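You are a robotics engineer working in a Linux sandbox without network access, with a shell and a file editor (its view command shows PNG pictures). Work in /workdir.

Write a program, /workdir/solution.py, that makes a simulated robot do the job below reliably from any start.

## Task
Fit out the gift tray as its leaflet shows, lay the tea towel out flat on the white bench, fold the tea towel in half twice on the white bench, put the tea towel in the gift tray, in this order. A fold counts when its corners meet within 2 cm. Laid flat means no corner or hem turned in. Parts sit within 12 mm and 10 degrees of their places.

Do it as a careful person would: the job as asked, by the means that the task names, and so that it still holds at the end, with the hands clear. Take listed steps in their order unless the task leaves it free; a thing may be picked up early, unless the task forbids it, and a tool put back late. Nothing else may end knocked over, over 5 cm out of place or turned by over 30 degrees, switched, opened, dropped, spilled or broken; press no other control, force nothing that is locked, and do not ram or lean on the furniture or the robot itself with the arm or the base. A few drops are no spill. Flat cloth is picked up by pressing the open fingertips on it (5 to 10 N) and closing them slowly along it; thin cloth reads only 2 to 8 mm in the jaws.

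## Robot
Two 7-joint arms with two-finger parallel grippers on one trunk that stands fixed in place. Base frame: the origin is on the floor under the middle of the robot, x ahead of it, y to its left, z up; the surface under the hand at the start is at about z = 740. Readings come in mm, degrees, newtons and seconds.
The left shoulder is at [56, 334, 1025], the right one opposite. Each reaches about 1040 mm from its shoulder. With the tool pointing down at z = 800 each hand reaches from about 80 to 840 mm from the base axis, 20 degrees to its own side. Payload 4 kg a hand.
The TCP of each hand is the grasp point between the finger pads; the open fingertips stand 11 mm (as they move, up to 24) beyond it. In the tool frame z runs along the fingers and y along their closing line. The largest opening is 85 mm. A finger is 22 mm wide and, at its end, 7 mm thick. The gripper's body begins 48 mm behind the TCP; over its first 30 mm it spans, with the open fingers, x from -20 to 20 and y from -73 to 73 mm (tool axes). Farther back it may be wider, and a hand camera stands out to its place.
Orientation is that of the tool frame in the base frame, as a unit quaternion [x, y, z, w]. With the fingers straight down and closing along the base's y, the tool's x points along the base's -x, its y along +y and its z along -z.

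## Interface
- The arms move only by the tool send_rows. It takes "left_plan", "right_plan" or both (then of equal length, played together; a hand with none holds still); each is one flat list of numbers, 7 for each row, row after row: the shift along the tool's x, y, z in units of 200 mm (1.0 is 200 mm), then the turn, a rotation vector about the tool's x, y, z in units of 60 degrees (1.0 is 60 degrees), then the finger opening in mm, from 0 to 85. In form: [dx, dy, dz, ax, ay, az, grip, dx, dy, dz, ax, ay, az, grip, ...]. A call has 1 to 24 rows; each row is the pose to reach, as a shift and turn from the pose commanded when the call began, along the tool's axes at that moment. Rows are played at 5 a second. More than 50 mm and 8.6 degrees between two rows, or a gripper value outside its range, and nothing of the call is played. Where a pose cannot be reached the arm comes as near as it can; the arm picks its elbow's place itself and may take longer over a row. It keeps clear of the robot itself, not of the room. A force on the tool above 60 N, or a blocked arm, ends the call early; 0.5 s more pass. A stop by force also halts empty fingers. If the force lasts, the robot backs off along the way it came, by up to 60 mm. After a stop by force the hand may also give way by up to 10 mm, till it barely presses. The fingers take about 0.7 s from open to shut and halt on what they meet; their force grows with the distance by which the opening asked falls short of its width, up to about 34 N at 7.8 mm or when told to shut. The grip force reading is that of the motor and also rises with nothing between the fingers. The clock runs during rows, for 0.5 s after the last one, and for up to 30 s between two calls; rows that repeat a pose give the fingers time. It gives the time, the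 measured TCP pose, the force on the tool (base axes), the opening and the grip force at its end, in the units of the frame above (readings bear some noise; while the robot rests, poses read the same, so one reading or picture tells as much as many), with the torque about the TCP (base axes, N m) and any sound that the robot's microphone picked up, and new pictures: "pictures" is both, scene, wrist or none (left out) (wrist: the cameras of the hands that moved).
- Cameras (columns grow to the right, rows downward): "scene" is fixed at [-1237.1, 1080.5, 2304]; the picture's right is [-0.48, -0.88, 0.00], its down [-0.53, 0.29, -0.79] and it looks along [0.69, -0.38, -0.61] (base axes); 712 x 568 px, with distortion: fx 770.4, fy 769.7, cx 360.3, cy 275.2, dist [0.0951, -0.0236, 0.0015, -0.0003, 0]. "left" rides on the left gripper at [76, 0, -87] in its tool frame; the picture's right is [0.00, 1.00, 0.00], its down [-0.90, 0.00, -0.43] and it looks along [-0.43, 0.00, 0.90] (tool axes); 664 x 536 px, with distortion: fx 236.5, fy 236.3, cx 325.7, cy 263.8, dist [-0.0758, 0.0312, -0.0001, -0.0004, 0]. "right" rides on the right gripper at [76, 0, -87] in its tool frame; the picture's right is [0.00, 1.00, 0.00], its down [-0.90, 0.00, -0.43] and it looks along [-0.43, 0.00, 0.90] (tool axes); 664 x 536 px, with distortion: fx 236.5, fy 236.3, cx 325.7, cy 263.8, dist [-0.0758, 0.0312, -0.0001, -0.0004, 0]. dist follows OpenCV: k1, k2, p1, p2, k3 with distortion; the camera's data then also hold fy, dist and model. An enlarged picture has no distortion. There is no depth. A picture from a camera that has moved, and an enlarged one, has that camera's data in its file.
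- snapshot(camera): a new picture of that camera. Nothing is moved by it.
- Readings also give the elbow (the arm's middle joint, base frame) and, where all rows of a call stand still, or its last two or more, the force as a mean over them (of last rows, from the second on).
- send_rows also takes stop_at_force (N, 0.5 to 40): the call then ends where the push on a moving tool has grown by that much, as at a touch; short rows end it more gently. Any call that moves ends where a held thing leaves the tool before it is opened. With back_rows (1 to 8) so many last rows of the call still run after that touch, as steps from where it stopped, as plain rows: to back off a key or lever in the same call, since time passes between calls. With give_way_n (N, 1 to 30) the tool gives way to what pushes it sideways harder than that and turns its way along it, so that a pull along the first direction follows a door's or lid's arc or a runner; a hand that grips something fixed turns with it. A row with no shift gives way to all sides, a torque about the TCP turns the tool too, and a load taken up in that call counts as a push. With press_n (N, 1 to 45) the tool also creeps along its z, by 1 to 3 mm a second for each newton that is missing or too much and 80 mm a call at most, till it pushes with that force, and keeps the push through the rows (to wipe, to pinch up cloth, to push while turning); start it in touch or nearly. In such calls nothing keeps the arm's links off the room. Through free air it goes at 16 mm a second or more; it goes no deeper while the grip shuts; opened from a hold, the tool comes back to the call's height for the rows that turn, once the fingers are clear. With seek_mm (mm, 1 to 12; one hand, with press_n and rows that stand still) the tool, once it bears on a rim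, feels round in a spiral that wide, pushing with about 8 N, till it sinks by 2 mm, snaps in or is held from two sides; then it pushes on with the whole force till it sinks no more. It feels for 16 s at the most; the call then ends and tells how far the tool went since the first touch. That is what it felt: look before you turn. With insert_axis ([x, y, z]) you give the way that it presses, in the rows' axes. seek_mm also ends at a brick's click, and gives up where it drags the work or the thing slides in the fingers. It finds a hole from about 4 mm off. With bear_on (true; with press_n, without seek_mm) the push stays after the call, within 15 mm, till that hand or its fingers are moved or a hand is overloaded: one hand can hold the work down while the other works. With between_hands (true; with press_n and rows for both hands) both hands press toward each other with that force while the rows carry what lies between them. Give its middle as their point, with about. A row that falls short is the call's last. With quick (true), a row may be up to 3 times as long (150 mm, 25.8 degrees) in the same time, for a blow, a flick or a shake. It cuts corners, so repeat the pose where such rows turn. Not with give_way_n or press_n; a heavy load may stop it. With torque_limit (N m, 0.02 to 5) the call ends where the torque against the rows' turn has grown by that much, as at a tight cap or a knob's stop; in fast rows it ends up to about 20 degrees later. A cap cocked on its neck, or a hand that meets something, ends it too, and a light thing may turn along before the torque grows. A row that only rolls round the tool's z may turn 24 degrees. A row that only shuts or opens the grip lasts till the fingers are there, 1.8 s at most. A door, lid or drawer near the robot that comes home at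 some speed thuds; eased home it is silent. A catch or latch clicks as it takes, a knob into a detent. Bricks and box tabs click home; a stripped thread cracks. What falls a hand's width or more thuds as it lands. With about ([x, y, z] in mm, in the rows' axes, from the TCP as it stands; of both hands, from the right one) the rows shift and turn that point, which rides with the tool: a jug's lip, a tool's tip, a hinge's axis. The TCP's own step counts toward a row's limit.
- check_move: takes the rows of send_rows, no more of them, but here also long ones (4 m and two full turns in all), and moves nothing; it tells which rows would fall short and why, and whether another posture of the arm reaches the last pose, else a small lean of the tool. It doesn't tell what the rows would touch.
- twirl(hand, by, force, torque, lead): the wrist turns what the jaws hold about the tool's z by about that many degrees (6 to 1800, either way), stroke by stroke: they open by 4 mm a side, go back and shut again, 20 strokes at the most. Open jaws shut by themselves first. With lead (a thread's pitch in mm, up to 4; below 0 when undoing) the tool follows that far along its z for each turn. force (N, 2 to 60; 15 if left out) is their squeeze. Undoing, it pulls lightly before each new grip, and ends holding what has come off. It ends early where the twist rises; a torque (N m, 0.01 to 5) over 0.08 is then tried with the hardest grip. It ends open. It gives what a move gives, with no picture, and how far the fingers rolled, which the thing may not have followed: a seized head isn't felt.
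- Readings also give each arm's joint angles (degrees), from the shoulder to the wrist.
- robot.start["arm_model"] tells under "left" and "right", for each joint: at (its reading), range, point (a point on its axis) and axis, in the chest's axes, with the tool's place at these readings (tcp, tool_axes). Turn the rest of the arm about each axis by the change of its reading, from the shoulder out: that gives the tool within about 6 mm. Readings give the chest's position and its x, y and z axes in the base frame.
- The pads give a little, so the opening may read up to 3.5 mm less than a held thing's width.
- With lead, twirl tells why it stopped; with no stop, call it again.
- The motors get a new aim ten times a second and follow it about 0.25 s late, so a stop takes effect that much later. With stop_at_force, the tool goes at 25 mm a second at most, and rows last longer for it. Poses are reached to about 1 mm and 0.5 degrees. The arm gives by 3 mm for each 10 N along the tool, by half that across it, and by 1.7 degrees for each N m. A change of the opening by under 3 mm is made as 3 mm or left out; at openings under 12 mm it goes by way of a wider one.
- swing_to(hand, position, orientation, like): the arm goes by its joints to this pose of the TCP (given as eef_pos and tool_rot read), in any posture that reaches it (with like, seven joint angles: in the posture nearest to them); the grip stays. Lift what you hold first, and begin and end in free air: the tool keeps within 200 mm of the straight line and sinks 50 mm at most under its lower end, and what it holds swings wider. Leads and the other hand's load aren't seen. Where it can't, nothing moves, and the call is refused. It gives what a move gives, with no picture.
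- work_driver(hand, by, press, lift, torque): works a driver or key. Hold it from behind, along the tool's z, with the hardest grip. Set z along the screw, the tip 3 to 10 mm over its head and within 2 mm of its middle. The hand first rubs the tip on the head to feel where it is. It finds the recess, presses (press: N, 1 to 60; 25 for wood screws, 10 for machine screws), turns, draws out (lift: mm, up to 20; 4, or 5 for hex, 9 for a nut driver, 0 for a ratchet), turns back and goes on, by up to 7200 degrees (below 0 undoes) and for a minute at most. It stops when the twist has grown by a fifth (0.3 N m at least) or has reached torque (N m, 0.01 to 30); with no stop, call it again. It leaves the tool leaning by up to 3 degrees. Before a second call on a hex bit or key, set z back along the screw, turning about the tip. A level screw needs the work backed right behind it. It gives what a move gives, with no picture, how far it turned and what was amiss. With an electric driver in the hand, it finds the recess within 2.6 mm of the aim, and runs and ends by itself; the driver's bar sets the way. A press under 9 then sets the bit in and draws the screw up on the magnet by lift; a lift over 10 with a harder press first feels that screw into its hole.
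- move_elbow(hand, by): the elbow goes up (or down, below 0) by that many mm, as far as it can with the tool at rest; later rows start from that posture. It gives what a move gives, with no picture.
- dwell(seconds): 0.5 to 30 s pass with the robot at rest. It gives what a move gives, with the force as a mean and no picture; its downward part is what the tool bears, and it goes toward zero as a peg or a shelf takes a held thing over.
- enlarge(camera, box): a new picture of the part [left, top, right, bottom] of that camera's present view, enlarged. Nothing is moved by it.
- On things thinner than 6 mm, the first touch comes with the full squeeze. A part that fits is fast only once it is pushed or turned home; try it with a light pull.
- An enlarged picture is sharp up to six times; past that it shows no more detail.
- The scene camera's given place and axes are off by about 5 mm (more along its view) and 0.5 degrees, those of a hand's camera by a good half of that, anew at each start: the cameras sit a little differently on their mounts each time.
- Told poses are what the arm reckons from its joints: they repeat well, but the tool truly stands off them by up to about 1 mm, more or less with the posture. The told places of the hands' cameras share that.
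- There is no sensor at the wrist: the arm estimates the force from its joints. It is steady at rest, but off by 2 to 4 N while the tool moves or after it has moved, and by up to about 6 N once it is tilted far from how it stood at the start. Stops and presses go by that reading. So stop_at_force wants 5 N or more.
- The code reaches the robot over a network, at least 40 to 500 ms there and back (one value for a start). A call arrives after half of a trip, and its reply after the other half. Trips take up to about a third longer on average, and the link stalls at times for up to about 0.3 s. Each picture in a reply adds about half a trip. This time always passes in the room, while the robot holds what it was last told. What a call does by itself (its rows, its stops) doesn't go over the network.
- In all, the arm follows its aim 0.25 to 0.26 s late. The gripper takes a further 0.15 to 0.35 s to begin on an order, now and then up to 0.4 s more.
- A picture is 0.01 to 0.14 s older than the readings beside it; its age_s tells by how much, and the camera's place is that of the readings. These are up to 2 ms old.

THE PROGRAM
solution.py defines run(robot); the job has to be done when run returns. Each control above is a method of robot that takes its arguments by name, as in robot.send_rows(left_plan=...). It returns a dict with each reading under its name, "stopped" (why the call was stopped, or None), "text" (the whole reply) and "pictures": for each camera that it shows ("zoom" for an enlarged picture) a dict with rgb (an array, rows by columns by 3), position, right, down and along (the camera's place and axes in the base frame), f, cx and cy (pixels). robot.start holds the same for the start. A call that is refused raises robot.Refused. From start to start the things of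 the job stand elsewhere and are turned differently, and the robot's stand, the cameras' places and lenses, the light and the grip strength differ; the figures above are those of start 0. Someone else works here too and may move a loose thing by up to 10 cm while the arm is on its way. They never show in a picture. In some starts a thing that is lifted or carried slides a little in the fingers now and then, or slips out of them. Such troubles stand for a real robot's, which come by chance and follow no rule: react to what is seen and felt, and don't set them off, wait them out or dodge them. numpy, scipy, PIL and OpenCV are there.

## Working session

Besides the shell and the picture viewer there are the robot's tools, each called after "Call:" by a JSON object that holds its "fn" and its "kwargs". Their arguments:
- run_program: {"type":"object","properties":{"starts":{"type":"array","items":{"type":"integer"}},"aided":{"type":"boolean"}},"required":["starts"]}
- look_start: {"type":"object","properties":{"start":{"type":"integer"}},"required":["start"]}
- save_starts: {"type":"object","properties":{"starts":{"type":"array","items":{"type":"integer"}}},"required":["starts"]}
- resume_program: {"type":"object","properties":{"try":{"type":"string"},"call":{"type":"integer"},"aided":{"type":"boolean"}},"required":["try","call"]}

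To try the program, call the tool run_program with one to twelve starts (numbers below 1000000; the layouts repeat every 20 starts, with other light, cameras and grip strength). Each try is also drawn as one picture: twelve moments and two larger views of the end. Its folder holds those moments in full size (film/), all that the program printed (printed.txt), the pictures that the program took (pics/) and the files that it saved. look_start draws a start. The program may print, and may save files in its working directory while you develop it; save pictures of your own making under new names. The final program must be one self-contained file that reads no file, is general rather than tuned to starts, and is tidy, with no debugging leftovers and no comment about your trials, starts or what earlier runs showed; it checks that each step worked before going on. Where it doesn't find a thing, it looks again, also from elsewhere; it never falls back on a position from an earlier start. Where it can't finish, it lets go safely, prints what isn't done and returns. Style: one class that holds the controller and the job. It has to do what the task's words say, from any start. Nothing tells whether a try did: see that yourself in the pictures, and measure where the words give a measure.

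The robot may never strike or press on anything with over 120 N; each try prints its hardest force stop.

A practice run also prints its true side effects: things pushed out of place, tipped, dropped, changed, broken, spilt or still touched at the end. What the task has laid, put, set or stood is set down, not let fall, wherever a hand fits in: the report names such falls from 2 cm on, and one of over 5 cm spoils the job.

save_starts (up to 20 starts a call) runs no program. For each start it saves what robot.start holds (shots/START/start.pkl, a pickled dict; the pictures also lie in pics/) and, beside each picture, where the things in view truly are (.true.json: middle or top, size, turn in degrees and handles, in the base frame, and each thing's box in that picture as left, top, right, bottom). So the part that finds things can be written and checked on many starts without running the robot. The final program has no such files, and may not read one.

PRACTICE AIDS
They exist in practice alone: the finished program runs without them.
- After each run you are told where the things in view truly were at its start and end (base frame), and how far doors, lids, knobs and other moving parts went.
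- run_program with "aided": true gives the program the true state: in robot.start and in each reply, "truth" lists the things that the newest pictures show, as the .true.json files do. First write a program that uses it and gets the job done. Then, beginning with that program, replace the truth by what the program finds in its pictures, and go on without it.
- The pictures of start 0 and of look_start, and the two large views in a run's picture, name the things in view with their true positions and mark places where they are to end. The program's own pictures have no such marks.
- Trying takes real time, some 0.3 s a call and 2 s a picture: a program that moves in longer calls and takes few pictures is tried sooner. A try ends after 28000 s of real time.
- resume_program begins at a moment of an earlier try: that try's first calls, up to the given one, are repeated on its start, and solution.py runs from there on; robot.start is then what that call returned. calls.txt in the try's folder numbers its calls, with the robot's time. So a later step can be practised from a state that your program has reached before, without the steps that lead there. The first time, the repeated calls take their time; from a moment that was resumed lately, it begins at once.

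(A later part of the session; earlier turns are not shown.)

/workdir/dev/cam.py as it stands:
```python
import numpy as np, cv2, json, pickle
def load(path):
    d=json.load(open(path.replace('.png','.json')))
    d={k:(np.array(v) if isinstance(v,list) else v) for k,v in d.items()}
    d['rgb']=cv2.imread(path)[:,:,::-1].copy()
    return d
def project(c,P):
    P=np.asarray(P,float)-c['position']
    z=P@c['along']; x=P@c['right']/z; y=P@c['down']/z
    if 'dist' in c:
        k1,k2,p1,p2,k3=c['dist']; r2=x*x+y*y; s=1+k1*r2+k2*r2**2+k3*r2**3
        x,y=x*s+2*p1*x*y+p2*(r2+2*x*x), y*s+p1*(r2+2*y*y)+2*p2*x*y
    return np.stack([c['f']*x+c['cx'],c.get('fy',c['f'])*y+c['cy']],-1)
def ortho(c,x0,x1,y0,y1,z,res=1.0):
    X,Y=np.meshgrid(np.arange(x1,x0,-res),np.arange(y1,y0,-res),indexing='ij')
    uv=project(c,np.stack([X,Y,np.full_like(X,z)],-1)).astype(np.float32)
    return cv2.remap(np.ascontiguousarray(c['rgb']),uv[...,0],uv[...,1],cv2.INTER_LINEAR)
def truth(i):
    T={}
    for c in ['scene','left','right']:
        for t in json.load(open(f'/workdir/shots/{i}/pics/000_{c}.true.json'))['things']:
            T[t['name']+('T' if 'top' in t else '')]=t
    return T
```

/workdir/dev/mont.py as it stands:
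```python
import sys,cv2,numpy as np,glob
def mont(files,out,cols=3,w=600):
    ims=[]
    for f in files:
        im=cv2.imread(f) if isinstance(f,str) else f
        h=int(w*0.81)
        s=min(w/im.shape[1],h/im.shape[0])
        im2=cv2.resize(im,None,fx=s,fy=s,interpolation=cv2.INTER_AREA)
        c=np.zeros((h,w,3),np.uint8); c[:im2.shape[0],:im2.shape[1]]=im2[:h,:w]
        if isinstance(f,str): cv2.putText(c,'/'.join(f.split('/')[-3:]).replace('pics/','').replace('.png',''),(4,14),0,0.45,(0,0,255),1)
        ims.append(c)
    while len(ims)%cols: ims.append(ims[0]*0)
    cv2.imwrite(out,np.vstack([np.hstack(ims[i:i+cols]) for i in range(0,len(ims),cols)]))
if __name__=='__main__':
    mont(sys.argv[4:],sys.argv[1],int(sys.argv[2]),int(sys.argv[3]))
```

Call:
{"fn": "run_program", "kwargs": {"starts": [17,0,1,13], "aided": true}}

```text
start 17: the program ran to its end; ended at 46 s after 18 calls; force stops 0; side effects: none; picture: runs/004_start17/film.png
truly, at the start (base frame, mm): purple card divider middle [453.0, 518.0, 767.0], turned -89.0 degrees; pink notelet box middle [305.0, 628.0, 767.0], turned 0.0 degrees; blue seal box middle [602.0, 574.0, 767.0], turned -113.0 degrees; yellow peg box middle [472.0, 568.0, 767.0], turned 9.0 degrees; tea towel middle [457.0, 187.0, 758.0], its own corners [[418.0, 261.0, 741.0], [351.0, 130.0, 741.0], [570.0, 156.0, 742.0], [472.0, 316.0, 745.0]], 27% lying open; white bench top [630.0, 180.0, 740.0], turned -90.0 degrees; gift tray top [430.0, -162.0, 744.0], turned -90.0 degrees; gift tray middle [430.0, -130.0, 755.0], turned -90.0 degrees; gift set leaflet middle [746.0, 218.0, 873.0], turned -104.0 degrees; gift parts board middle [452.0, 563.0, 748.0], turned -89.0 degrees
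truly, at the end (base frame, mm): purple card divider middle [452.0, 547.0, 767.0], turned -92.0 degrees; pink notelet box middle [310.0, 664.0, 767.0], turned -3.0 degrees; blue seal box middle [604.0, 593.0, 767.0], turned -116.0 degrees; yellow peg box middle [474.0, 595.0, 767.0], turned 6.0 degrees; tea towel middle [401.0, 299.0, 749.0], its own corners [[366.0, 129.0, 741.0], [410.0, 312.0, 762.0], [486.0, 522.0, 754.0], [429.0, 111.0, 741.0]], 36% lying open; white bench top [630.0, 180.0, 740.0], turned -90.0 degrees; gift tray top [430.0, -162.0, 744.0], turned -90.0 degrees; gift tray middle [430.0, -130.0, 755.0], turned -90.0 degrees; gift set leaflet middle [746.0, 218.0, 873.0], turned -104.0 degrees
   towel [[418.0, 261.0, 741.0], [351.0, 130.0, 741.0], [570.0, 156.0, 742.0], [472.0, 316.0, 745.0]] 0.27 top 808.0 {'centre': [457.0, 187.0, 758.0], 'corners': [[346.0, 179.0, 744.0], [425.0, 98.0, 770.0], [599.0, 112.0, 753.0], [472.0, 316.0, 745.0]]}
pinched t 7.1 left [427.5 186.  766.7] F [-0.3, -1.2, 5.5] w 10.1 gf 19.1 q [-5.2, 45.0, -39.0, 115.8, 49.0, 36.5, 112.9] real 21
   towel [[346.0, 154.0, 1071.0], [400.0, 158.0, 1046.0], [489.0, 141.0, 936.0], [451.0, 70.0, 950.0]] 0.12 top 1196.0 {'centre': [422.0, 120.0, 1087.0], 'corners': [[338.0, 101.0, 1146.0], [440.0, 58.0, 976.0], [500.0, 141.0, 947.0], [355.0, 180.0, 1081.0]]}
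hang 244.0 2
laid t 17.0 left [409.5 283.1 789.8] F [-0.7, -0.8, -0.5] w 59.9 gf 0.0 q [-22.9, 39.9, -43.0, 122.5, 48.0, 36.0, 125.6] real 58
   towel [[332.0, 278.0, 742.0], [410.0, 210.0, 741.0], [498.0, 100.0, 745.0], [443.0, 95.0, 746.0]] 0.23 top 805.0 {'centre': [428.0, 224.0, 760.0], 'corners': [[325.0, 276.0, 749.0], [526.0, 93.0, 743.0], [547.0, 162.0, 755.0], [372.0, 339.0, 753.0]]}
pinched t 30.0 left [488.8 118.1 765.3] F [-2.5, -2.6, 8.0] w 3.9 gf 2.2 q [0.8, 52.5, -41.9, 98.9, 46.2, 47.1, 115.1] real 87
hang t 33.9 left [ 410.5  169.6 1226.5] F [-1.8, -1.4, -0.4] w 2.5 gf 20.7 q [-11.9, 20.2, -61.8, 58.0, 19.0, 111.1, 138.4] real 101
   towel [[386.0, 247.0, 750.0], [430.0, 142.0, 1020.0], [412.0, 138.0, 1166.0], [449.0, 166.0, 791.0]] 0.1 top 1214.0 {'centre': [401.0, 170.0, 983.0], 'corners': [[336.0, 205.0, 868.0], [381.0, 101.0, 1003.0], [480.0, 161.0, 1129.0], [407.0, 249.0, 778.0]]}
hang 476.5 0
laid t 43.4 left [410.  506.2 790.6] F [-1.9, -2.3, -1.2] w 60.5 gf 0.0 q [-56.0, 42.9, -43.1, 115.0, 45.7, 40.6, 163.5] real 133
   towel [[366.0, 129.0, 741.0], [410.0, 312.0, 762.0], [486.0, 522.0, 754.0], [429.0, 111.0, 741.0]] 0.36 top 770.0 {'centre': [401.0, 299.0, 749.0], 'corners': [[327.0, 111.0, 756.0], [429.0, 111.0, 741.0], [486.0, 522.0, 754.0], [379.0, 507.0, 745.0]]}
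end t 46.0 left [ 440.   270.5 1079.4] F [-0.7, 0.2, -0.3] w 85.1 gf 0.0 q [-36.6, 20.0, -63.6, 87.5, 18.1, 83.7, 152.3] real 136

start 0: the program ran to its end; ended at 47 s after 18 calls; force stops 0; side effects: none; picture: runs/004_start0/film.png
truly, at the start (base frame, mm): purple card divider middle [435.0, 565.0, 767.0], turned -90.0 degrees; pink notelet box middle [294.0, 671.0, 767.0], turned 38.0 degrees; blue seal box middle [546.0, 678.0, 767.0], turned -105.0 degrees; yellow peg box middle [435.0, 655.0, 767.0], turned 71.0 degrees; tea towel middle [421.0, 298.0, 757.0], its own corners [[379.0, 374.0, 741.0], [311.0, 245.0, 741.0], [547.0, 250.0, 741.0], [455.0, 422.0, 741.0]], 27% lying open; white bench top [630.0, 230.0, 740.0], turned -90.0 degrees; gift tray top [430.0, -112.0, 744.0], turned -90.0 degrees; gift tray middle [430.0, -80.0, 755.0], turned -90.0 degrees; gift set leaflet middle [752.0, 215.0, 873.0], turned -77.0 degrees; gift parts board middle [435.0, 610.0, 748.0], turned -90.0 degrees
truly, at the end (base frame, mm): purple card divider middle [436.0, 609.0, 767.0], turned -89.0 degrees; pink notelet box middle [292.0, 711.0, 767.0], turned 39.0 degrees; blue seal box middle [545.0, 722.0, 767.0], turned -105.0 degrees; yellow peg box middle [434.0, 698.0, 767.0], turned 72.0 degrees; tea towel middle [425.0, 271.0, 759.0], its own corners [[314.0, 319.0, 744.0], [353.0, 262.0, 741.0], [530.0, 116.0, 741.0], [458.0, 158.0, 742.0]], 23% lying open; white bench top [630.0, 230.0, 740.0], turned -90.0 degrees; gift tray top [430.0, -112.0, 744.0], turned -90.0 degrees; gift tray middle [430.0, -80.0, 755.0], turned -90.0 degrees; gift set leaflet middle [752.0, 215.0, 873.0], turned -77.0 degrees
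   towel [[379.0, 374.0, 741.0], [311.0, 245.0, 741.0], [547.0, 250.0, 741.0], [455.0, 422.0, 741.0]] 0.27 top 796.0 {'centre': [421.0, 298.0, 757.0], 'corners': [[311.0, 245.0, 741.0], [557.0, 193.0, 749.0], [468.0, 415.0, 747.0], [368.0, 391.0, 753.0]]}
pinched t 7.4 left [390.8 297.6 768.6] F [0.0, 0.0, 7.3] w 4.8 gf 34.0 q [-28.4, 45.1, -48.7, 126.6, 61.6, 37.2, 113.9] real 17
   towel [[356.0, 183.0, 1088.0], [375.0, 182.0, 1054.0], [505.0, 172.0, 938.0], [437.0, 158.0, 948.0]] 0.11 top 1197.0 {'centre': [418.0, 170.0, 1092.0], 'corners': [[343.0, 192.0, 1119.0], [357.0, 112.0, 1057.0], [507.0, 155.0, 961.0], [446.0, 233.0, 1019.0]]}
hang 242.0 2
laid t 18.2 left [410.3 332.1 790.6] F [0.7, 0.4, -0.2] w 60.1 gf 0.1 q [-36.7, 44.5, -53.1, 122.6, 56.3, 42.4, 125.2] real 59
   towel [[314.0, 319.0, 744.0], [352.0, 265.0, 741.0], [526.0, 129.0, 741.0], [461.0, 164.0, 741.0]] 0.22 top 806.0 {'centre': [422.0, 276.0, 760.0], 'corners': [[314.0, 319.0, 744.0], [526.0, 129.0, 741.0], [544.0, 150.0, 752.0], [322.0, 363.0, 750.0]]}
pinched t 28.1 left [513.6 147.7 766.3] F [-0.5, 1.4, 6.8] w 0.0 gf 27.2 q [-6.4, 56.6, -49.2, 95.9, 52.2, 53.4, 116.2] real 83
hang t 32.6 left [ 409.4  220.7 1226.7] F [0.3, 0.5, -0.9] w 0.0 gf 27.5 q [-26.8, 20.9, -73.8, 61.2, 21.5, 111.6, 142.1] real 90
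   towel [[314.0, 319.0, 744.0], [353.0, 262.0, 741.0], [530.0, 116.0, 741.0], [458.0, 158.0, 742.0]] 0.23 top 805.0 {'centre': [425.0, 271.0, 759.0], 'corners': [[332.0, 252.0, 752.0], [530.0, 116.0, 741.0], [541.0, 146.0, 742.0], [323.0, 361.0, 754.0]]}
hang 485.70000000000005 1
laid t 42.7 left [411.  566.2 790.8] F [0.6, -0.8, 1.4] w 60.5 gf 0.1 q [-68.7, 51.9, -56.3, 108.9, 56.3, 52.4, 163.5] real 102
   towel [[314.0, 319.0, 744.0], [353.0, 262.0, 741.0], [530.0, 116.0, 741.0], [458.0, 158.0, 742.0]] 0.23 top 805.0 {'centre': [425.0, 271.0, 759.0], 'corners': [[332.0, 252.0, 752.0], [530.0, 116.0, 741.0], [541.0, 146.0, 742.0], [323.0, 361.0, 754.0]]}
end t 46.2 left [ 440.6  320.7 1080.5] F [0.3, 0.4, -0.6] w 85.3 gf 0.0 q [-49.7, 25.3, -76.6, 87.8, 24.7, 86.4, 152.8] real 106

start 1: the program ran to its end; ended at 52 s after 18 calls; force stops 0; side effects: none; picture: runs/004_start1/film.png
truly, at the start (base frame, mm): purple card divider middle [385.0, 515.0, 767.0], turned -90.0 degrees; pink notelet box middle [223.0, 636.0, 766.0], turned 0.0 degrees; blue seal box middle [555.0, 630.0, 766.0], turned -89.0 degrees; yellow peg box middle [328.0, 617.0, 767.0], turned 101.0 degrees; tea towel middle [463.0, 239.0, 758.0], its own corners [[431.0, 316.0, 741.0], [356.0, 193.0, 741.0], [577.0, 201.0, 764.0], [492.0, 347.0, 741.0]], 26% lying open; white bench top [580.0, 180.0, 740.0], turned -90.0 degrees; gift tray top [380.0, -162.0, 744.0], turned -90.0 degrees; gift set leaflet middle [674.0, 243.0, 873.0], turned -102.0 degrees; gift tray middle [380.0, -130.0, 755.0], turned -90.0 degrees; gift parts board middle [385.0, 560.0, 748.0], turned -90.0 degrees
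truly, at the end (base frame, mm): purple card divider middle [386.0, 555.0, 767.0], turned -89.0 degrees; pink notelet box middle [216.0, 668.0, 766.0], turned 2.0 degrees; blue seal box middle [557.0, 665.0, 766.0], turned -108.0 degrees; yellow peg box middle [327.0, 654.0, 767.0], turned 102.0 degrees; tea towel middle [375.0, 281.0, 749.0], its own corners [[332.0, 177.0, 741.0], [340.0, 339.0, 741.0], [381.0, 510.0, 766.0], [334.0, 113.0, 746.0]], 36% lying open; white bench top [580.0, 180.0, 740.0], turned -90.0 degrees; gift tray top [380.0, -162.0, 744.0], turned -90.0 degrees; gift tray middle [380.0, -130.0, 755.0], turned -90.0 degrees; gift set leaflet middle [674.0, 243.0, 873.0], turned -102.0 degrees
   towel [[431.0, 316.0, 741.0], [356.0, 193.0, 741.0], [577.0, 201.0, 764.0], [492.0, 347.0, 741.0]] 0.26 top 800.0 {'centre': [463.0, 239.0, 758.0], 'corners': [[356.0, 193.0, 741.0], [576.0, 154.0, 795.0], [523.0, 328.0, 755.0], [419.0, 335.0, 749.0]]}
pinched t 10.8 left [433.6 237.8 767.4] F [-1.0, -1.6, 6.9] w 6.4 gf 17.9 q [-12.4, 43.7, -37.4, 117.4, 46.9, 34.6, 122.6] real 34
   towel [[300.0, 143.0, 1096.0], [332.0, 144.0, 1054.0], [453.0, 68.0, 921.0], [389.0, 105.0, 937.0]] 0.12 top 1197.0 {'centre': [372.0, 117.0, 1086.0], 'corners': [[278.0, 132.0, 1134.0], [274.0, 113.0, 1155.0], [469.0, 69.0, 945.0], [452.0, 165.0, 1024.0]]}
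hang 259.0 2
laid t 22.0 left [360.5 297.4 789.1] F [-0.6, -0.4, 1.3] w 59.6 gf 0.0 q [-23.0, 35.1, -39.5, 131.6, 49.4, 29.0, 123.5] real 83
   towel [[281.0, 294.0, 742.0], [341.0, 248.0, 741.0], [484.0, 68.0, 750.0], [373.0, 107.0, 742.0]] 0.26 top 802.0 {'centre': [375.0, 240.0, 756.0], 'corners': [[276.0, 344.0, 756.0], [373.0, 107.0, 742.0], [498.0, 93.0, 741.0], [338.0, 343.0, 748.0]]}
pinched t 32.9 left [472.8  87.3 766.2] F [1.0, 2.5, 5.7] w 10.3 gf 33.9 q [5.7, 52.1, -41.2, 98.7, 46.0, 47.3, 111.2] real 111
  short left 5.7 [ 360.1  174.2 1226.2] [ 360.  170. 1230.] 
hang t 37.6 left [ 360.1  174.2 1226.2] F [0.0, 1.0, -1.3] w 10.3 gf 33.7 q [-21.8, 12.0, -65.4, 66.7, 11.8, 107.8, 140.6] real 127
   towel [[313.0, 250.0, 744.0], [268.0, 167.0, 943.0], [374.0, 171.0, 1199.0], [422.0, 174.0, 804.0]] 0.12 top 1212.0 {'centre': [358.0, 184.0, 950.0], 'corners': [[268.0, 167.0, 943.0], [391.0, 112.0, 796.0], [422.0, 174.0, 804.0], [323.0, 286.0, 753.0]]}
hang 482.20000000000005 0
laid t 48.0 left [360.  511.7 790.1] F [0.6, 0.2, -1.0] w 60.0 gf 0.0 q [-63.5, 40.9, -45.9, 122.8, 50.8, 37.4, 161.6] real 157
   towel [[332.0, 177.0, 741.0], [340.0, 339.0, 741.0], [381.0, 510.0, 766.0], [334.0, 113.0, 746.0]] 0.36 top 768.0 {'centre': [375.0, 281.0, 749.0], 'corners': [[288.0, 122.0, 746.0], [420.0, 89.0, 744.0], [386.0, 519.0, 757.0], [341.0, 514.0, 764.0]]}
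end t 50.8 left [ 389.6  270.1 1080.6] F [0.0, 0.2, 0.1] w 84.9 gf 0.0 q [-52.2, 15.1, -78.0, 95.1, 15.3, 81.9, 152.2] real 161

start 13: the program ran to its end; ended at 46 s after 18 calls; force stops 0; side effects: none; picture: runs/004_start13/film.png
truly, at the start (base frame, mm): purple card divider middle [431.0, 511.0, 767.0], turned -95.0 degrees; pink notelet box middle [330.0, 603.0, 767.0], turned 56.0 degrees; blue seal box middle [547.0, 563.0, 767.0], turned -74.0 degrees; yellow peg box middle [449.0, 586.0, 767.0], turned -95.0 degrees; tea towel middle [495.0, 286.0, 757.0], its own corners [[460.0, 358.0, 741.0], [380.0, 245.0, 741.0], [616.0, 236.0, 741.0], [542.0, 409.0, 742.0]], 30% lying open; white bench top [630.0, 180.0, 740.0], turned -90.0 degrees; gift tray top [430.0, -162.0, 744.0], turned -90.0 degrees; gift tray middle [430.0, -130.0, 755.0], turned -90.0 degrees; gift set leaflet middle [750.0, 177.0, 873.0], turned -82.0 degrees; gift parts board middle [435.0, 555.0, 748.0], turned -95.0 degrees
truly, at the end (base frame, mm): purple card divider middle [433.0, 542.0, 767.0], turned -94.0 degrees; pink notelet box middle [331.0, 632.0, 767.0], turned 57.0 degrees; blue seal box middle [548.0, 595.0, 767.0], turned -74.0 degrees; yellow peg box middle [450.0, 617.0, 767.0], turned -94.0 degrees; tea towel middle [381.0, 292.0, 749.0], its own corners [[337.0, 104.0, 741.0], [418.0, 340.0, 741.0], [466.0, 507.0, 749.0], [415.0, 129.0, 749.0]], 33% lying open; white bench top [630.0, 180.0, 740.0], turned -90.0 degrees; gift tray top [430.0, -162.0, 744.0], turned -90.0 degrees; gift tray middle [430.0, -130.0, 755.0], turned -90.0 degrees; gift set leaflet middle [750.0, 177.0, 873.0], turned -82.0 degrees; gift parts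 board middle [436.0, 587.0, 748.0], turned -94.0 degrees
   towel [[460.0, 358.0, 741.0], [380.0, 245.0, 741.0], [616.0, 236.0, 741.0], [542.0, 409.0, 742.0]] 0.3 top 806.0 {'centre': [495.0, 286.0, 757.0], 'corners': [[403.0, 356.0, 746.0], [380.0, 245.0, 741.0], [630.0, 178.0, 745.0], [553.0, 399.0, 745.0]]}
pinched t 6.7 left [466.2 285.3 767. ] F [-0.3, 0.1, 7.5] w 3.5 gf 36.7 q [-14.5, 43.0, -30.1, 113.1, 37.9, 33.7, 138.6] real 16
   towel [[333.0, 144.0, 1089.0], [367.0, 124.0, 1054.0], [459.0, 101.0, 922.0], [486.0, 126.0, 961.0]] 0.13 top 1200.0 {'centre': [418.0, 121.0, 1093.0], 'corners': [[339.0, 157.0, 1094.0], [359.0, 52.0, 1069.0], [505.0, 128.0, 973.0], [495.0, 175.0, 1007.0]]}
hang 258.0 2
laid t 17.7 left [411.1 297.7 790. ] F [-0.3, 3.0, -0.9] w 60.1 gf 0.0 q [-20.2, 37.1, -35.2, 122.6, 40.4, 32.3, 135.0] real 57
   towel [[320.0, 296.0, 745.0], [371.0, 231.0, 741.0], [455.0, 92.0, 741.0], [484.0, 138.0, 741.0]] 0.24 top 808.0 {'centre': [425.0, 243.0, 759.0], 'corners': [[320.0, 296.0, 745.0], [467.0, 81.0, 756.0], [531.0, 186.0, 741.0], [341.0, 346.0, 755.0]]}
pinched t 27.0 left [451.5 112.2 766.1] F [-0.9, 1.0, 6.6] w 1.6 gf 36.1 q [5.8, 47.5, -35.3, 105.4, 40.9, 40.0, 115.4] real 74
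hang t 31.2 left [ 410.2  167.8 1226.9] F [0.8, 3.3, -1.9] w 1.6 gf 36.7 q [-8.7, 18.5, -54.7, 58.0, 16.0, 110.4, 141.2] real 89
   towel [[336.0, 172.0, 741.0], [426.0, 110.0, 1009.0], [373.0, 128.0, 1179.0], [403.0, 159.0, 781.0]] 0.11 top 1214.0 {'centre': [389.0, 171.0, 967.0], 'corners': [[306.0, 152.0, 798.0], [426.0, 110.0, 1009.0], [469.0, 211.0, 787.0], [324.0, 201.0, 756.0]]}
hang 485.9000000000001 0
  short left 16.4 [411.2 509.3 805. ] [410.  515.9 790. ] 
laid t 42.2 left [412.9 509.4 806.7] F [0.0, -1.3, 0.2] w 60.1 gf 0.2 q [-59.3, 43.1, -48.3, 113.5, 46.2, 44.9, 164.3] real 128
  short left 18.2 [ 441.2  277.8 1063.6] [ 440.  270. 1080.] 
   towel [[337.0, 104.0, 741.0], [418.0, 340.0, 741.0], [466.0, 507.0, 749.0], [415.0, 129.0, 749.0]] 0.33 top 772.0 {'centre': [381.0, 292.0, 749.0], 'corners': [[325.0, 78.0, 748.0], [483.0, 166.0, 741.0], [466.0, 507.0, 749.0], [410.0, 529.0, 750.0]]}
end t 45.6 left [ 441.2  277.8 1063.6] F [-0.3, 2.0, -1.6] w 85.0 gf 0.1 q [-39.0, 21.6, -66.0, 90.0, 20.1, 81.4, 150.8] real 132
```

```bash
cd /workdir; ls runs; for d in runs/00[4-7]*; do echo $d; cut -c1-170 $d/printed.txt; done; python3 dev/mont.py v/m.png 5 390 $(for d in runs/00[4-7]*; do ls $d/pics/*.png | tail -n +4; done)
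```

```text
002_start3
003_start3
004_start0
004_start1
004_start13
004_start17
runs/004_start0
   towel [[379.0, 374.0, 741.0], [311.0, 245.0, 741.0], [547.0, 250.0, 741.0], [455.0, 422.0, 741.0]] 0.27 top 796.0 {'centre': [421.0, 298.0, 757.0], 'corners': [[311.0,
pinched t 7.4 left [390.8 297.6 768.6] F [0.0, 0.0, 7.3] w 4.8 gf 34.0 q [-28.4, 45.1, -48.7, 126.6, 61.6, 37.2, 113.9] real 17
   towel [[356.0, 183.0, 1088.0], [375.0, 182.0, 1054.0], [505.0, 172.0, 938.0], [437.0, 158.0, 948.0]] 0.11 top 1197.0 {'centre': [418.0, 170.0, 1092.0], 'corners': [[34
hang 242.0 2
laid t 18.2 left [410.3 332.1 790.6] F [0.7, 0.4, -0.2] w 60.1 gf 0.1 q [-36.7, 44.5, -53.1, 122.6, 56.3, 42.4, 125.2] real 59
   towel [[314.0, 319.0, 744.0], [352.0, 265.0, 741.0], [526.0, 129.0, 741.0], [461.0, 164.0, 741.0]] 0.22 top 806.0 {'centre': [422.0, 276.0, 760.0], 'corners': [[314.0,
pinched t 28.1 left [513.6 147.7 766.3] F [-0.5, 1.4, 6.8] w 0.0 gf 27.2 q [-6.4, 56.6, -49.2, 95.9, 52.2, 53.4, 116.2] real 83
hang t 32.6 left [ 409.4  220.7 1226.7] F [0.3, 0.5, -0.9] w 0.0 gf 27.5 q [-26.8, 20.9, -73.8, 61.2, 21.5, 111.6, 142.1] real 90
   towel [[314.0, 319.0, 744.0], [353.0, 262.0, 741.0], [530.0, 116.0, 741.0], [458.0, 158.0, 742.0]] 0.23 top 805.0 {'centre': [425.0, 271.0, 759.0], 'corners': [[332.0,
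hang 485.70000000000005 1
laid t 42.7 left [411.  566.2 790.8] F [0.6, -0.8, 1.4] w 60.5 gf 0.1 q [-68.7, 51.9, -56.3, 108.9, 56.3, 52.4, 163.5] real 102
   towel [[314.0, 319.0, 744.0], [353.0, 262.0, 741.0], [530.0, 116.0, 741.0], [458.0, 158.0, 742.0]] 0.23 top 805.0 {'centre': [425.0, 271.0, 759.0], 'corners': [[332.0,
end t 46.2 left [ 440.6  320.7 1080.5] F [0.3, 0.4, -0.6] w 85.3 gf 0.0 q [-49.7, 25.3, -76.6, 87.8, 24.7, 86.4, 152.8] real 106
runs/004_start1
   towel [[431.0, 316.0, 741.0], [356.0, 193.0, 741.0], [577.0, 201.0, 764.0], [492.0, 347.0, 741.0]] 0.26 top 800.0 {'centre': [463.0, 239.0, 758.0], 'corners': [[356.0,
pinched t 10.8 left [433.6 237.8 767.4] F [-1.0, -1.6, 6.9] w 6.4 gf 17.9 q [-12.4, 43.7, -37.4, 117.4, 46.9, 34.6, 122.6] real 34
   towel [[300.0, 143.0, 1096.0], [332.0, 144.0, 1054.0], [453.0, 68.0, 921.0], [389.0, 105.0, 937.0]] 0.12 top 1197.0 {'centre': [372.0, 117.0, 1086.0], 'corners': [[278
hang 259.0 2
laid t 22.0 left [360.5 297.4 789.1] F [-0.6, -0.4, 1.3] w 59.6 gf 0.0 q [-23.0, 35.1, -39.5, 131.6, 49.4, 29.0, 123.5] real 83
   towel [[281.0, 294.0, 742.0], [341.0, 248.0, 741.0], [484.0, 68.0, 750.0], [373.0, 107.0, 742.0]] 0.26 top 802.0 {'centre': [375.0, 240.0, 756.0], 'corners': [[276.0, 
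pinched t 32.9 left [472.8  87.3 766.2] F [1.0, 2.5, 5.7] w 10.3 gf 33.9 q [5.7, 52.1, -41.2, 98.7, 46.0, 47.3, 111.2] real 111
  short left 5.7 [ 360.1  174.2 1226.2] [ 360.  170. 1230.] 
hang t 37.6 left [ 360.1  174.2 1226.2] F [0.0, 1.0, -1.3] w 10.3 gf 33.7 q [-21.8, 12.0, -65.4, 66.7, 11.8, 107.8, 140.6] real 127
   towel [[313.0, 250.0, 744.0], [268.0, 167.0, 943.0], [374.0, 171.0, 1199.0], [422.0, 174.0, 804.0]] 0.12 top 1212.0 {'centre': [358.0, 184.0, 950.0], 'corners': [[268.
hang 482.20000000000005 0
laid t 48.0 left [360.  511.7 790.1] F [0.6, 0.2, -1.0] w 60.0 gf 0.0 q [-63.5, 40.9, -45.9, 122.8, 50.8, 37.4, 161.6] real 157
   towel [[332.0, 177.0, 741.0], [340.0, 339.0, 741.0], [381.0, 510.0, 766.0], [334.0, 113.0, 746.0]] 0.36 top 768.0 {'centre': [375.0, 281.0, 749.0], 'corners': [[288.0,
end t 50.8 left [ 389.6  270.1 1080.6] F [0.0, 0.2, 0.1] w 84.9 gf 0.0 q [-52.2, 15.1, -78.0, 95.1, 15.3, 81.9, 152.2] real 161
runs/004_start13
   towel [[460.0, 358.0, 741.0], [380.0, 245.0, 741.0], [616.0, 236.0, 741.0], [542.0, 409.0, 742.0]] 0.3 top 806.0 {'centre': [495.0, 286.0, 757.0], 'corners': [[403.0, 
pinched t 6.7 left [466.2 285.3 767. ] F [-0.3, 0.1, 7.5] w 3.5 gf 36.7 q [-14.5, 43.0, -30.1, 113.1, 37.9, 33.7, 138.6] real 16
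   towel [[333.0, 144.0, 1089.0], [367.0, 124.0, 1054.0], [459.0, 101.0, 922.0], [486.0, 126.0, 961.0]] 0.13 top 1200.0 {'centre': [418.0, 121.0, 1093.0], 'corners': [[33
hang 258.0 2
laid t 17.7 left [411.1 297.7 790. ] F [-0.3, 3.0, -0.9] w 60.1 gf 0.0 q [-20.2, 37.1, -35.2, 122.6, 40.4, 32.3, 135.0] real 57
   towel [[320.0, 296.0, 745.0], [371.0, 231.0, 741.0], [455.0, 92.0, 741.0], [484.0, 138.0, 741.0]] 0.24 top 808.0 {'centre': [425.0, 243.0, 759.0], 'corners': [[320.0, 
pinched t 27.0 left [451.5 112.2 766.1] F [-0.9, 1.0, 6.6] w 1.6 gf 36.1 q [5.8, 47.5, -35.3, 105.4, 40.9, 40.0, 115.4] real 74
hang t 31.2 left [ 410.2  167.8 1226.9] F [0.8, 3.3, -1.9] w 1.6 gf 36.7 q [-8.7, 18.5, -54.7, 58.0, 16.0, 110.4, 141.2] real 89
   towel [[336.0, 172.0, 741.0], [426.0, 110.0, 1009.0], [373.0, 128.0, 1179.0], [403.0, 159.0, 781.0]] 0.11 top 1214.0 {'centre': [389.0, 171.0, 967.0], 'corners': [[306
hang 485.9000000000001 0
  short left 16.4 [411.2 509.3 805. ] [410.  515.9 790. ] 
laid t 42.2 left [412.9 509.4 806.7] F [0.0, -1.3, 0.2] w 60.1 gf 0.2 q [-59.3, 43.1, -48.3, 113.5, 46.2, 44.9, 164.3] real 128
  short left 18.2 [ 441.2  277.8 1063.6] [ 440.  270. 1080.] 
   towel [[337.0, 104.0, 741.0], [418.0, 340.0, 741.0], [466.0, 507.0, 749.0], [415.0, 129.0, 749.0]] 0.33 top 772.0 {'centre': [381.0, 292.0, 749.0], 'corners': [[325.0,
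end t 45.6 left [ 441.2  277.8 1063.6] F [-0.3, 2.0, -1.6] w 85.0 gf 0.1 q [-39.0, 21.6, -66.0, 90.0, 20.1, 81.4, 150.8] real 132
runs/004_start17
   towel [[418.0, 261.0, 741.0], [351.0, 130.0, 741.0], [570.0, 156.0, 742.0], [472.0, 316.0, 745.0]] 0.27 top 808.0 {'centre': [457.0, 187.0, 758.0], 'corners': [[346.0,
pinched t 7.1 left [427.5 186.  766.7] F [-0.3, -1.2, 5.5] w 10.1 gf 19.1 q [-5.2, 45.0, -39.0, 115.8, 49.0, 36.5, 112.9] real 21
   towel [[346.0, 154.0, 1071.0], [400.0, 158.0, 1046.0], [489.0, 141.0, 936.0], [451.0, 70.0, 950.0]] 0.12 top 1196.0 {'centre': [422.0, 120.0, 1087.0], 'corners': [[338
hang 244.0 2
laid t 17.0 left [409.5 283.1 789.8] F [-0.7, -0.8, -0.5] w 59.9 gf 0.0 q [-22.9, 39.9, -43.0, 122.5, 48.0, 36.0, 125.6] real 58
   towel [[332.0, 278.0, 742.0], [410.0, 210.0, 741.0], [498.0, 100.0, 745.0], [443.0, 95.0, 746.0]] 0.23 top 805.0 {'centre': [428.0, 224.0, 760.0], 'corners': [[325.0, 
pinched t 30.0 left [488.8 118.1 765.3] F [-2.5, -2.6, 8.0] w 3.9 gf 2.2 q [0.8, 52.5, -41.9, 98.9, 46.2, 47.1, 115.1] real 87
hang t 33.9 left [ 410.5  169.6 1226.5] F [-1.8, -1.4, -0.4] w 2.5 gf 20.7 q [-11.9, 20.2, -61.8, 58.0, 19.0, 111.1, 138.4] real 101
   towel [[386.0, 247.0, 750.0], [430.0, 142.0, 1020.0], [412.0, 138.0, 1166.0], [449.0, 166.0, 791.0]] 0.1 top 1214.0 {'centre': [401.0, 170.0, 983.0], 'corners': [[336.
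hang 476.5 0
laid t 43.4 left [410.  506.2 790.6] F [-1.9, -2.3, -1.2] w 60.5 gf 0.0 q [-56.0, 42.9, -43.1, 115.0, 45.7, 40.6, 163.5] real 133
   towel [[366.0, 129.0, 741.0], [410.0, 312.0, 762.0], [486.0, 522.0, 754.0], [429.0, 111.0, 741.0]] 0.36 top 770.0 {'centre': [401.0, 299.0, 749.0], 'corners': [[327.0,
end t 46.0 left [ 440.   270.5 1079.4] F [-0.7, 0.2, -0.3] w 85.1 gf 0.0 q [-36.6, 20.0, -63.6, 87.5, 18.1, 83.7, 152.3] real 136
```

View /workdir/v/m.png

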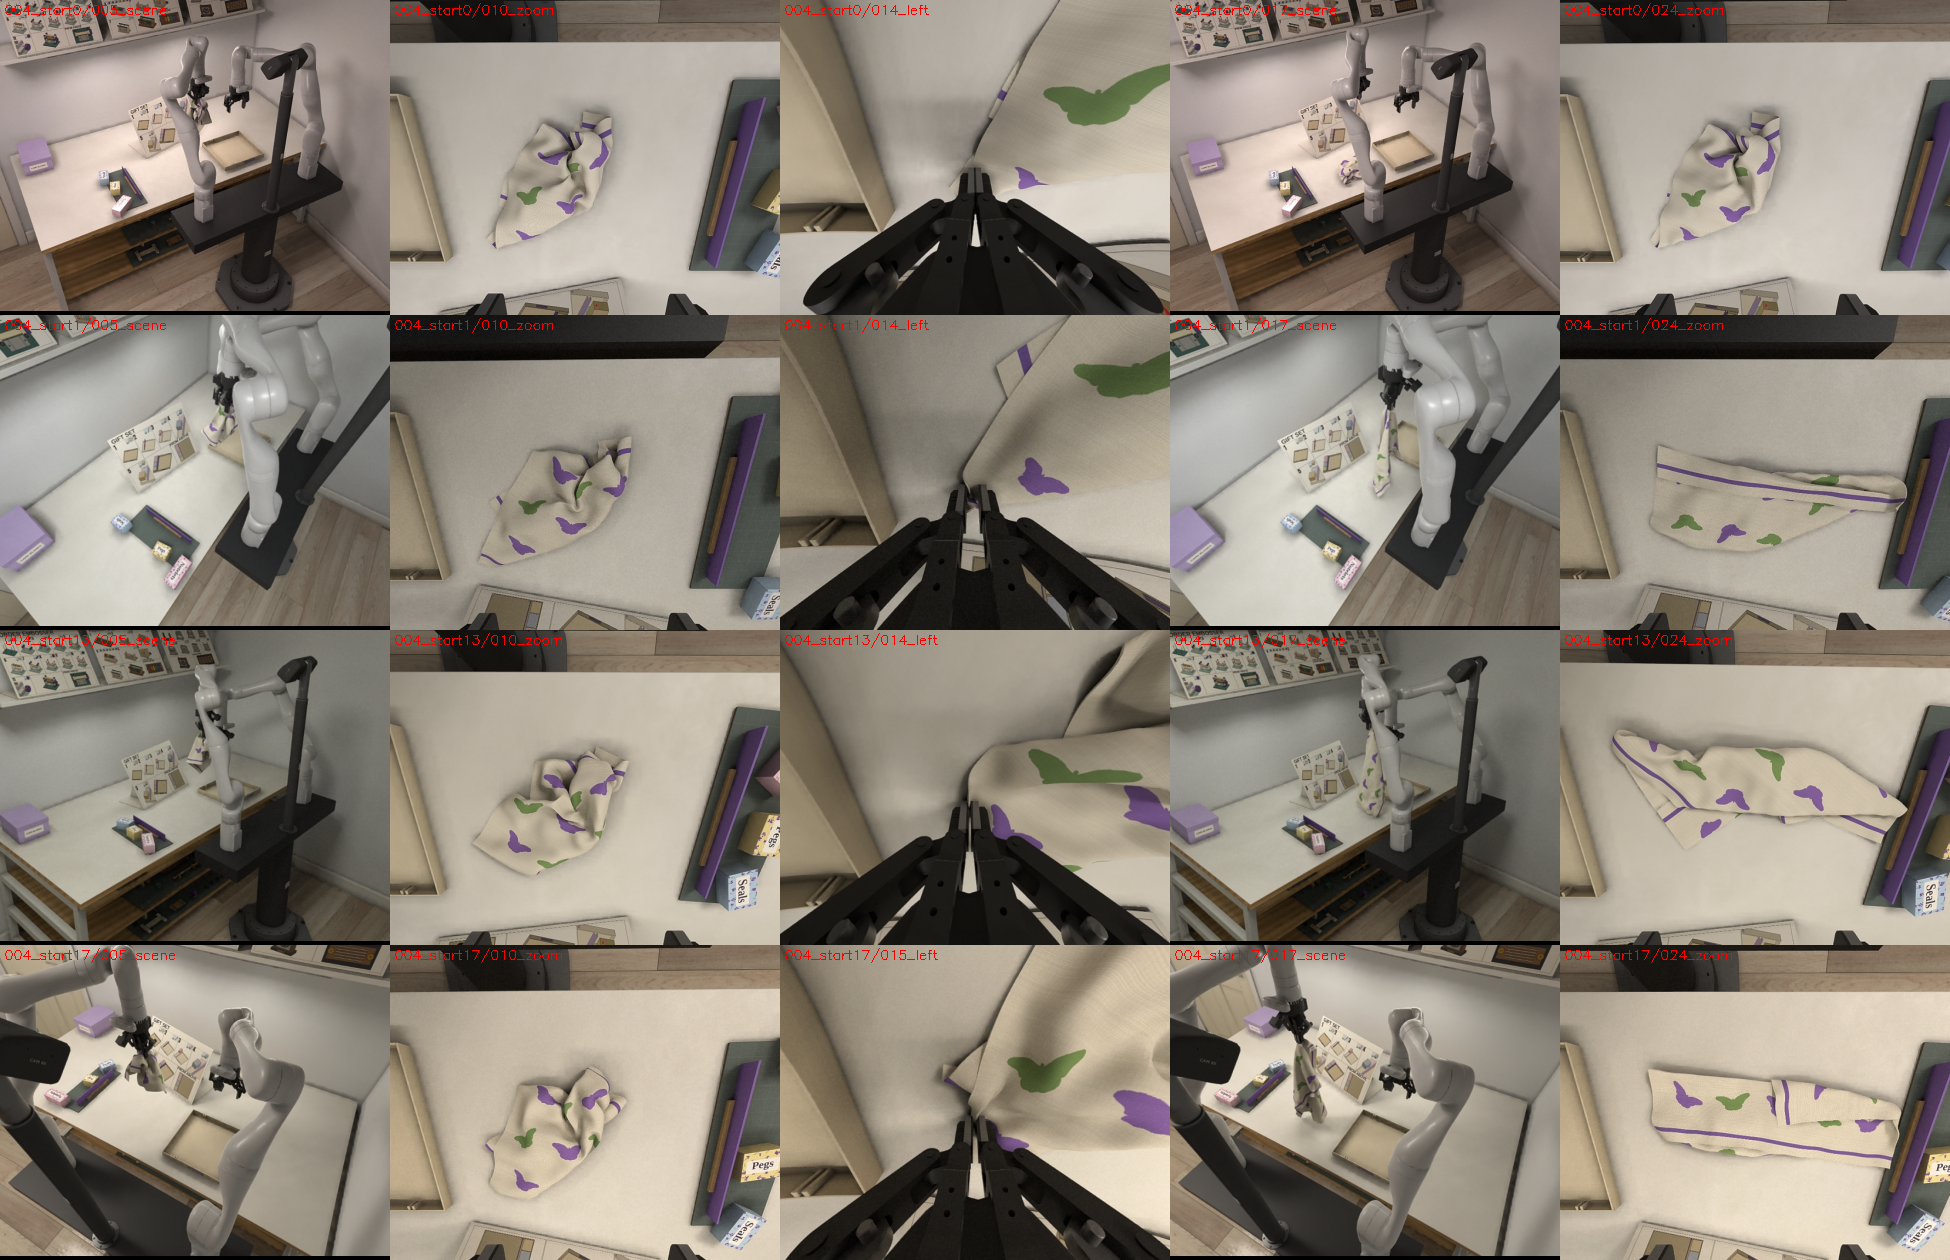

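```bash
cd /workdir/dev; python3 -c "
from cam import *
for i in range(20):
    T=truth(i); tx,ty,_=T['gift tray']['centre']; b=T['gift parts board']; l=T.get('gift set leaflet')
    def rect(t):
        a=np.radians(t['yaw']); u=np.array([np.cos(a),np.sin(a)]); v=np.array([-u[1],u[0]]); c=np.array(t['centre'][:2])
        return np.array([c+s*u*t['size'][0]/2+r*v*t['size'][1]/2 for s in(-1,1) for r in(-1,1)])-[tx-195,ty+135]
    B=rect(b); B=B[np.argsort(B[:,1])[:2]]; B=B[np.argsort(B[:,0])]
    s=''
    if l:
        L=rect(l); L=L[np.argsort(L[:,0])[:2]]; L=L[np.argsort(L[:,1])]; s=L.round().astype(int).tolist()
    d=pickle.load(open(f'../shots/{i}/start.pkl','rb'))
    print(i,int(tx),int(ty),'board',B.round().astype(int).tolist(),'leaflet',s, [int(x) for x in d['left_joint angles']],[int(x) for x in d['right_joint angles']], d['pictures']['left']['rgb'].shape[:2], d['pictures']['left']['f'])
"
```

```text
0 430 -80 board [[40, 485], [360, 485]] leaflet [[470, -66], [376, 343]] [-46, 29, -78, 89, 28, 84, 146] [34, 15, -10, 81, 2, 83, 135] (536, 664) 236.5
1 380 -130 board [[40, 485], [360, 485]] leaflet [[351, 53], [438, 463]] [-26, 26, -57, 84, 22, 81, 148] [1, 34, -39, 74, 21, 78, 140] (536, 664) 236.5
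2 380 -30 board [[42, 477], [361, 465]] leaflet  [-41, 5, 23, 98, -2, 76, -114] [48, 20, 3, 78, -1, 81, 135] (536, 664) 236.5
3 380 20 board [[45, 473], [365, 473]] leaflet [[373, 33], [432, 449]] [29, 17, 56, 92, -14, 77, -151] [48, 22, 1, 80, 0, 77, 132] (536, 664) 236.5
4 430 -80 board [[24, 496], [343, 480]] leaflet [[367, -102], [403, 317]] [33, 26, 63, 84, -23, 83, -150] [0, 32, -40, 73, 20, 81, 142] (536, 664) 236.5
5 480 -80 board [[41, 475], [361, 481]] leaflet [[392, -26], [458, 389]] [-27, 34, -49, 81, 26, 76, 156] [17, 21, -20, 78, 7, 80, 142] (536, 664) 236.5
6 380 -130 board [[40, 485], [360, 485]] leaflet [[461, -70], [345, 333]] [-44, 28, -76, 85, 27, 87, 147] [20, 23, -18, 76, 7, 81, 141] (536, 664) 236.5
7 380 -130 board [[40, 485], [360, 485]] leaflet [[384, -106], [384, 314]] [24, 26, 41, 88, -18, 71, -160] [5, 34, -35, 70, 19, 80, 140] (536, 664) 236.5
8 430 -130 board [[41, 468], [359, 501]] leaflet [[361, 17], [339, 437]] [-35, 45, -67, 78, 41, 83, 150] [8, 33, -31, 68, 17, 82, 142] (536, 664) 236.5
9 380 20 board [[41, 477], [360, 465]] leaflet [[348, 27], [407, 443]] [11, 13, 32, 85, -7, 83, -158] [43, 17, -1, 78, 0, 83, 135] (536, 664) 236.5
10 380 -30 board [[69, 441], [386, 486]] leaflet [[433, -43], [346, 367]] [-31, 28, 50, 78, -21, 83, -99] [9, 35, -32, 68, 18, 80, 140] (536, 664) 236.5
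11 480 -80 board [[55, 493], [374, 509]] leaflet [[435, -158], [413, 262]] [39, 25, 65, 79, -23, 89, -155] [4, 34, -37, 71, 20, 80, 140] (536, 664) 236.5
12 430 -130 board [[28, 487], [348, 481]] leaflet [[352, -29], [411, 387]] [-6, 21, -27, 85, 10, 75, 158] [-6, 18, -44, 85, 13, 81, 142] (536, 664) 236.5
13 430 -130 board [[35, 494], [353, 466]] leaflet [[449, -49], [390, 367]] [-19, 25, -44, 91, 18, 71, 151] [-1, 33, -40, 78, 21, 76, 141] (536, 664) 236.5
14 380 -130 board [[50, 494], [370, 500]] leaflet [[386, -63], [422, 356]] [-42, 26, -72, 87, 25, 84, 149] [16, 21, -22, 74, 8, 85, 142] (536, 664) 236.5
15 480 20 board [[61, 488], [381, 488]] leaflet  [-45, 26, 28, 85, -12, 71, -105] [37, 18, -7, 88, 2, 73, 134] (536, 664) 236.5
16 430 -30 board [[40, 485], [360, 485]] leaflet [[325, 48], [332, 468]] [0, 28, 38, 80, -18, 77, -140] [14, 36, -25, 69, 15, 77, 141] (536, 664) 236.5
17 430 -130 board [[58, 485], [378, 491]] leaflet [[367, 33], [468, 440]] [-37, 28, -61, 83, 24, 83, 156] [-7, 31, -45, 76, 21, 81, 143] (536, 664) 236.5
18 380 -130 board [[80, 474], [397, 519]] leaflet [[377, -134], [384, 286]] [-46, 38, -89, 90, 38, 89, 135] [9, 35, -33, 66, 19, 82, 139] (536, 664) 236.5
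19 380 -30 board [[52, 495], [371, 473]] leaflet [[399, 1], [392, 421]] [20, 16, 48, 92, -12, 76, -150] [39, 17, -5, 85, 1, 77, 135] (536, 664) 236.5
```

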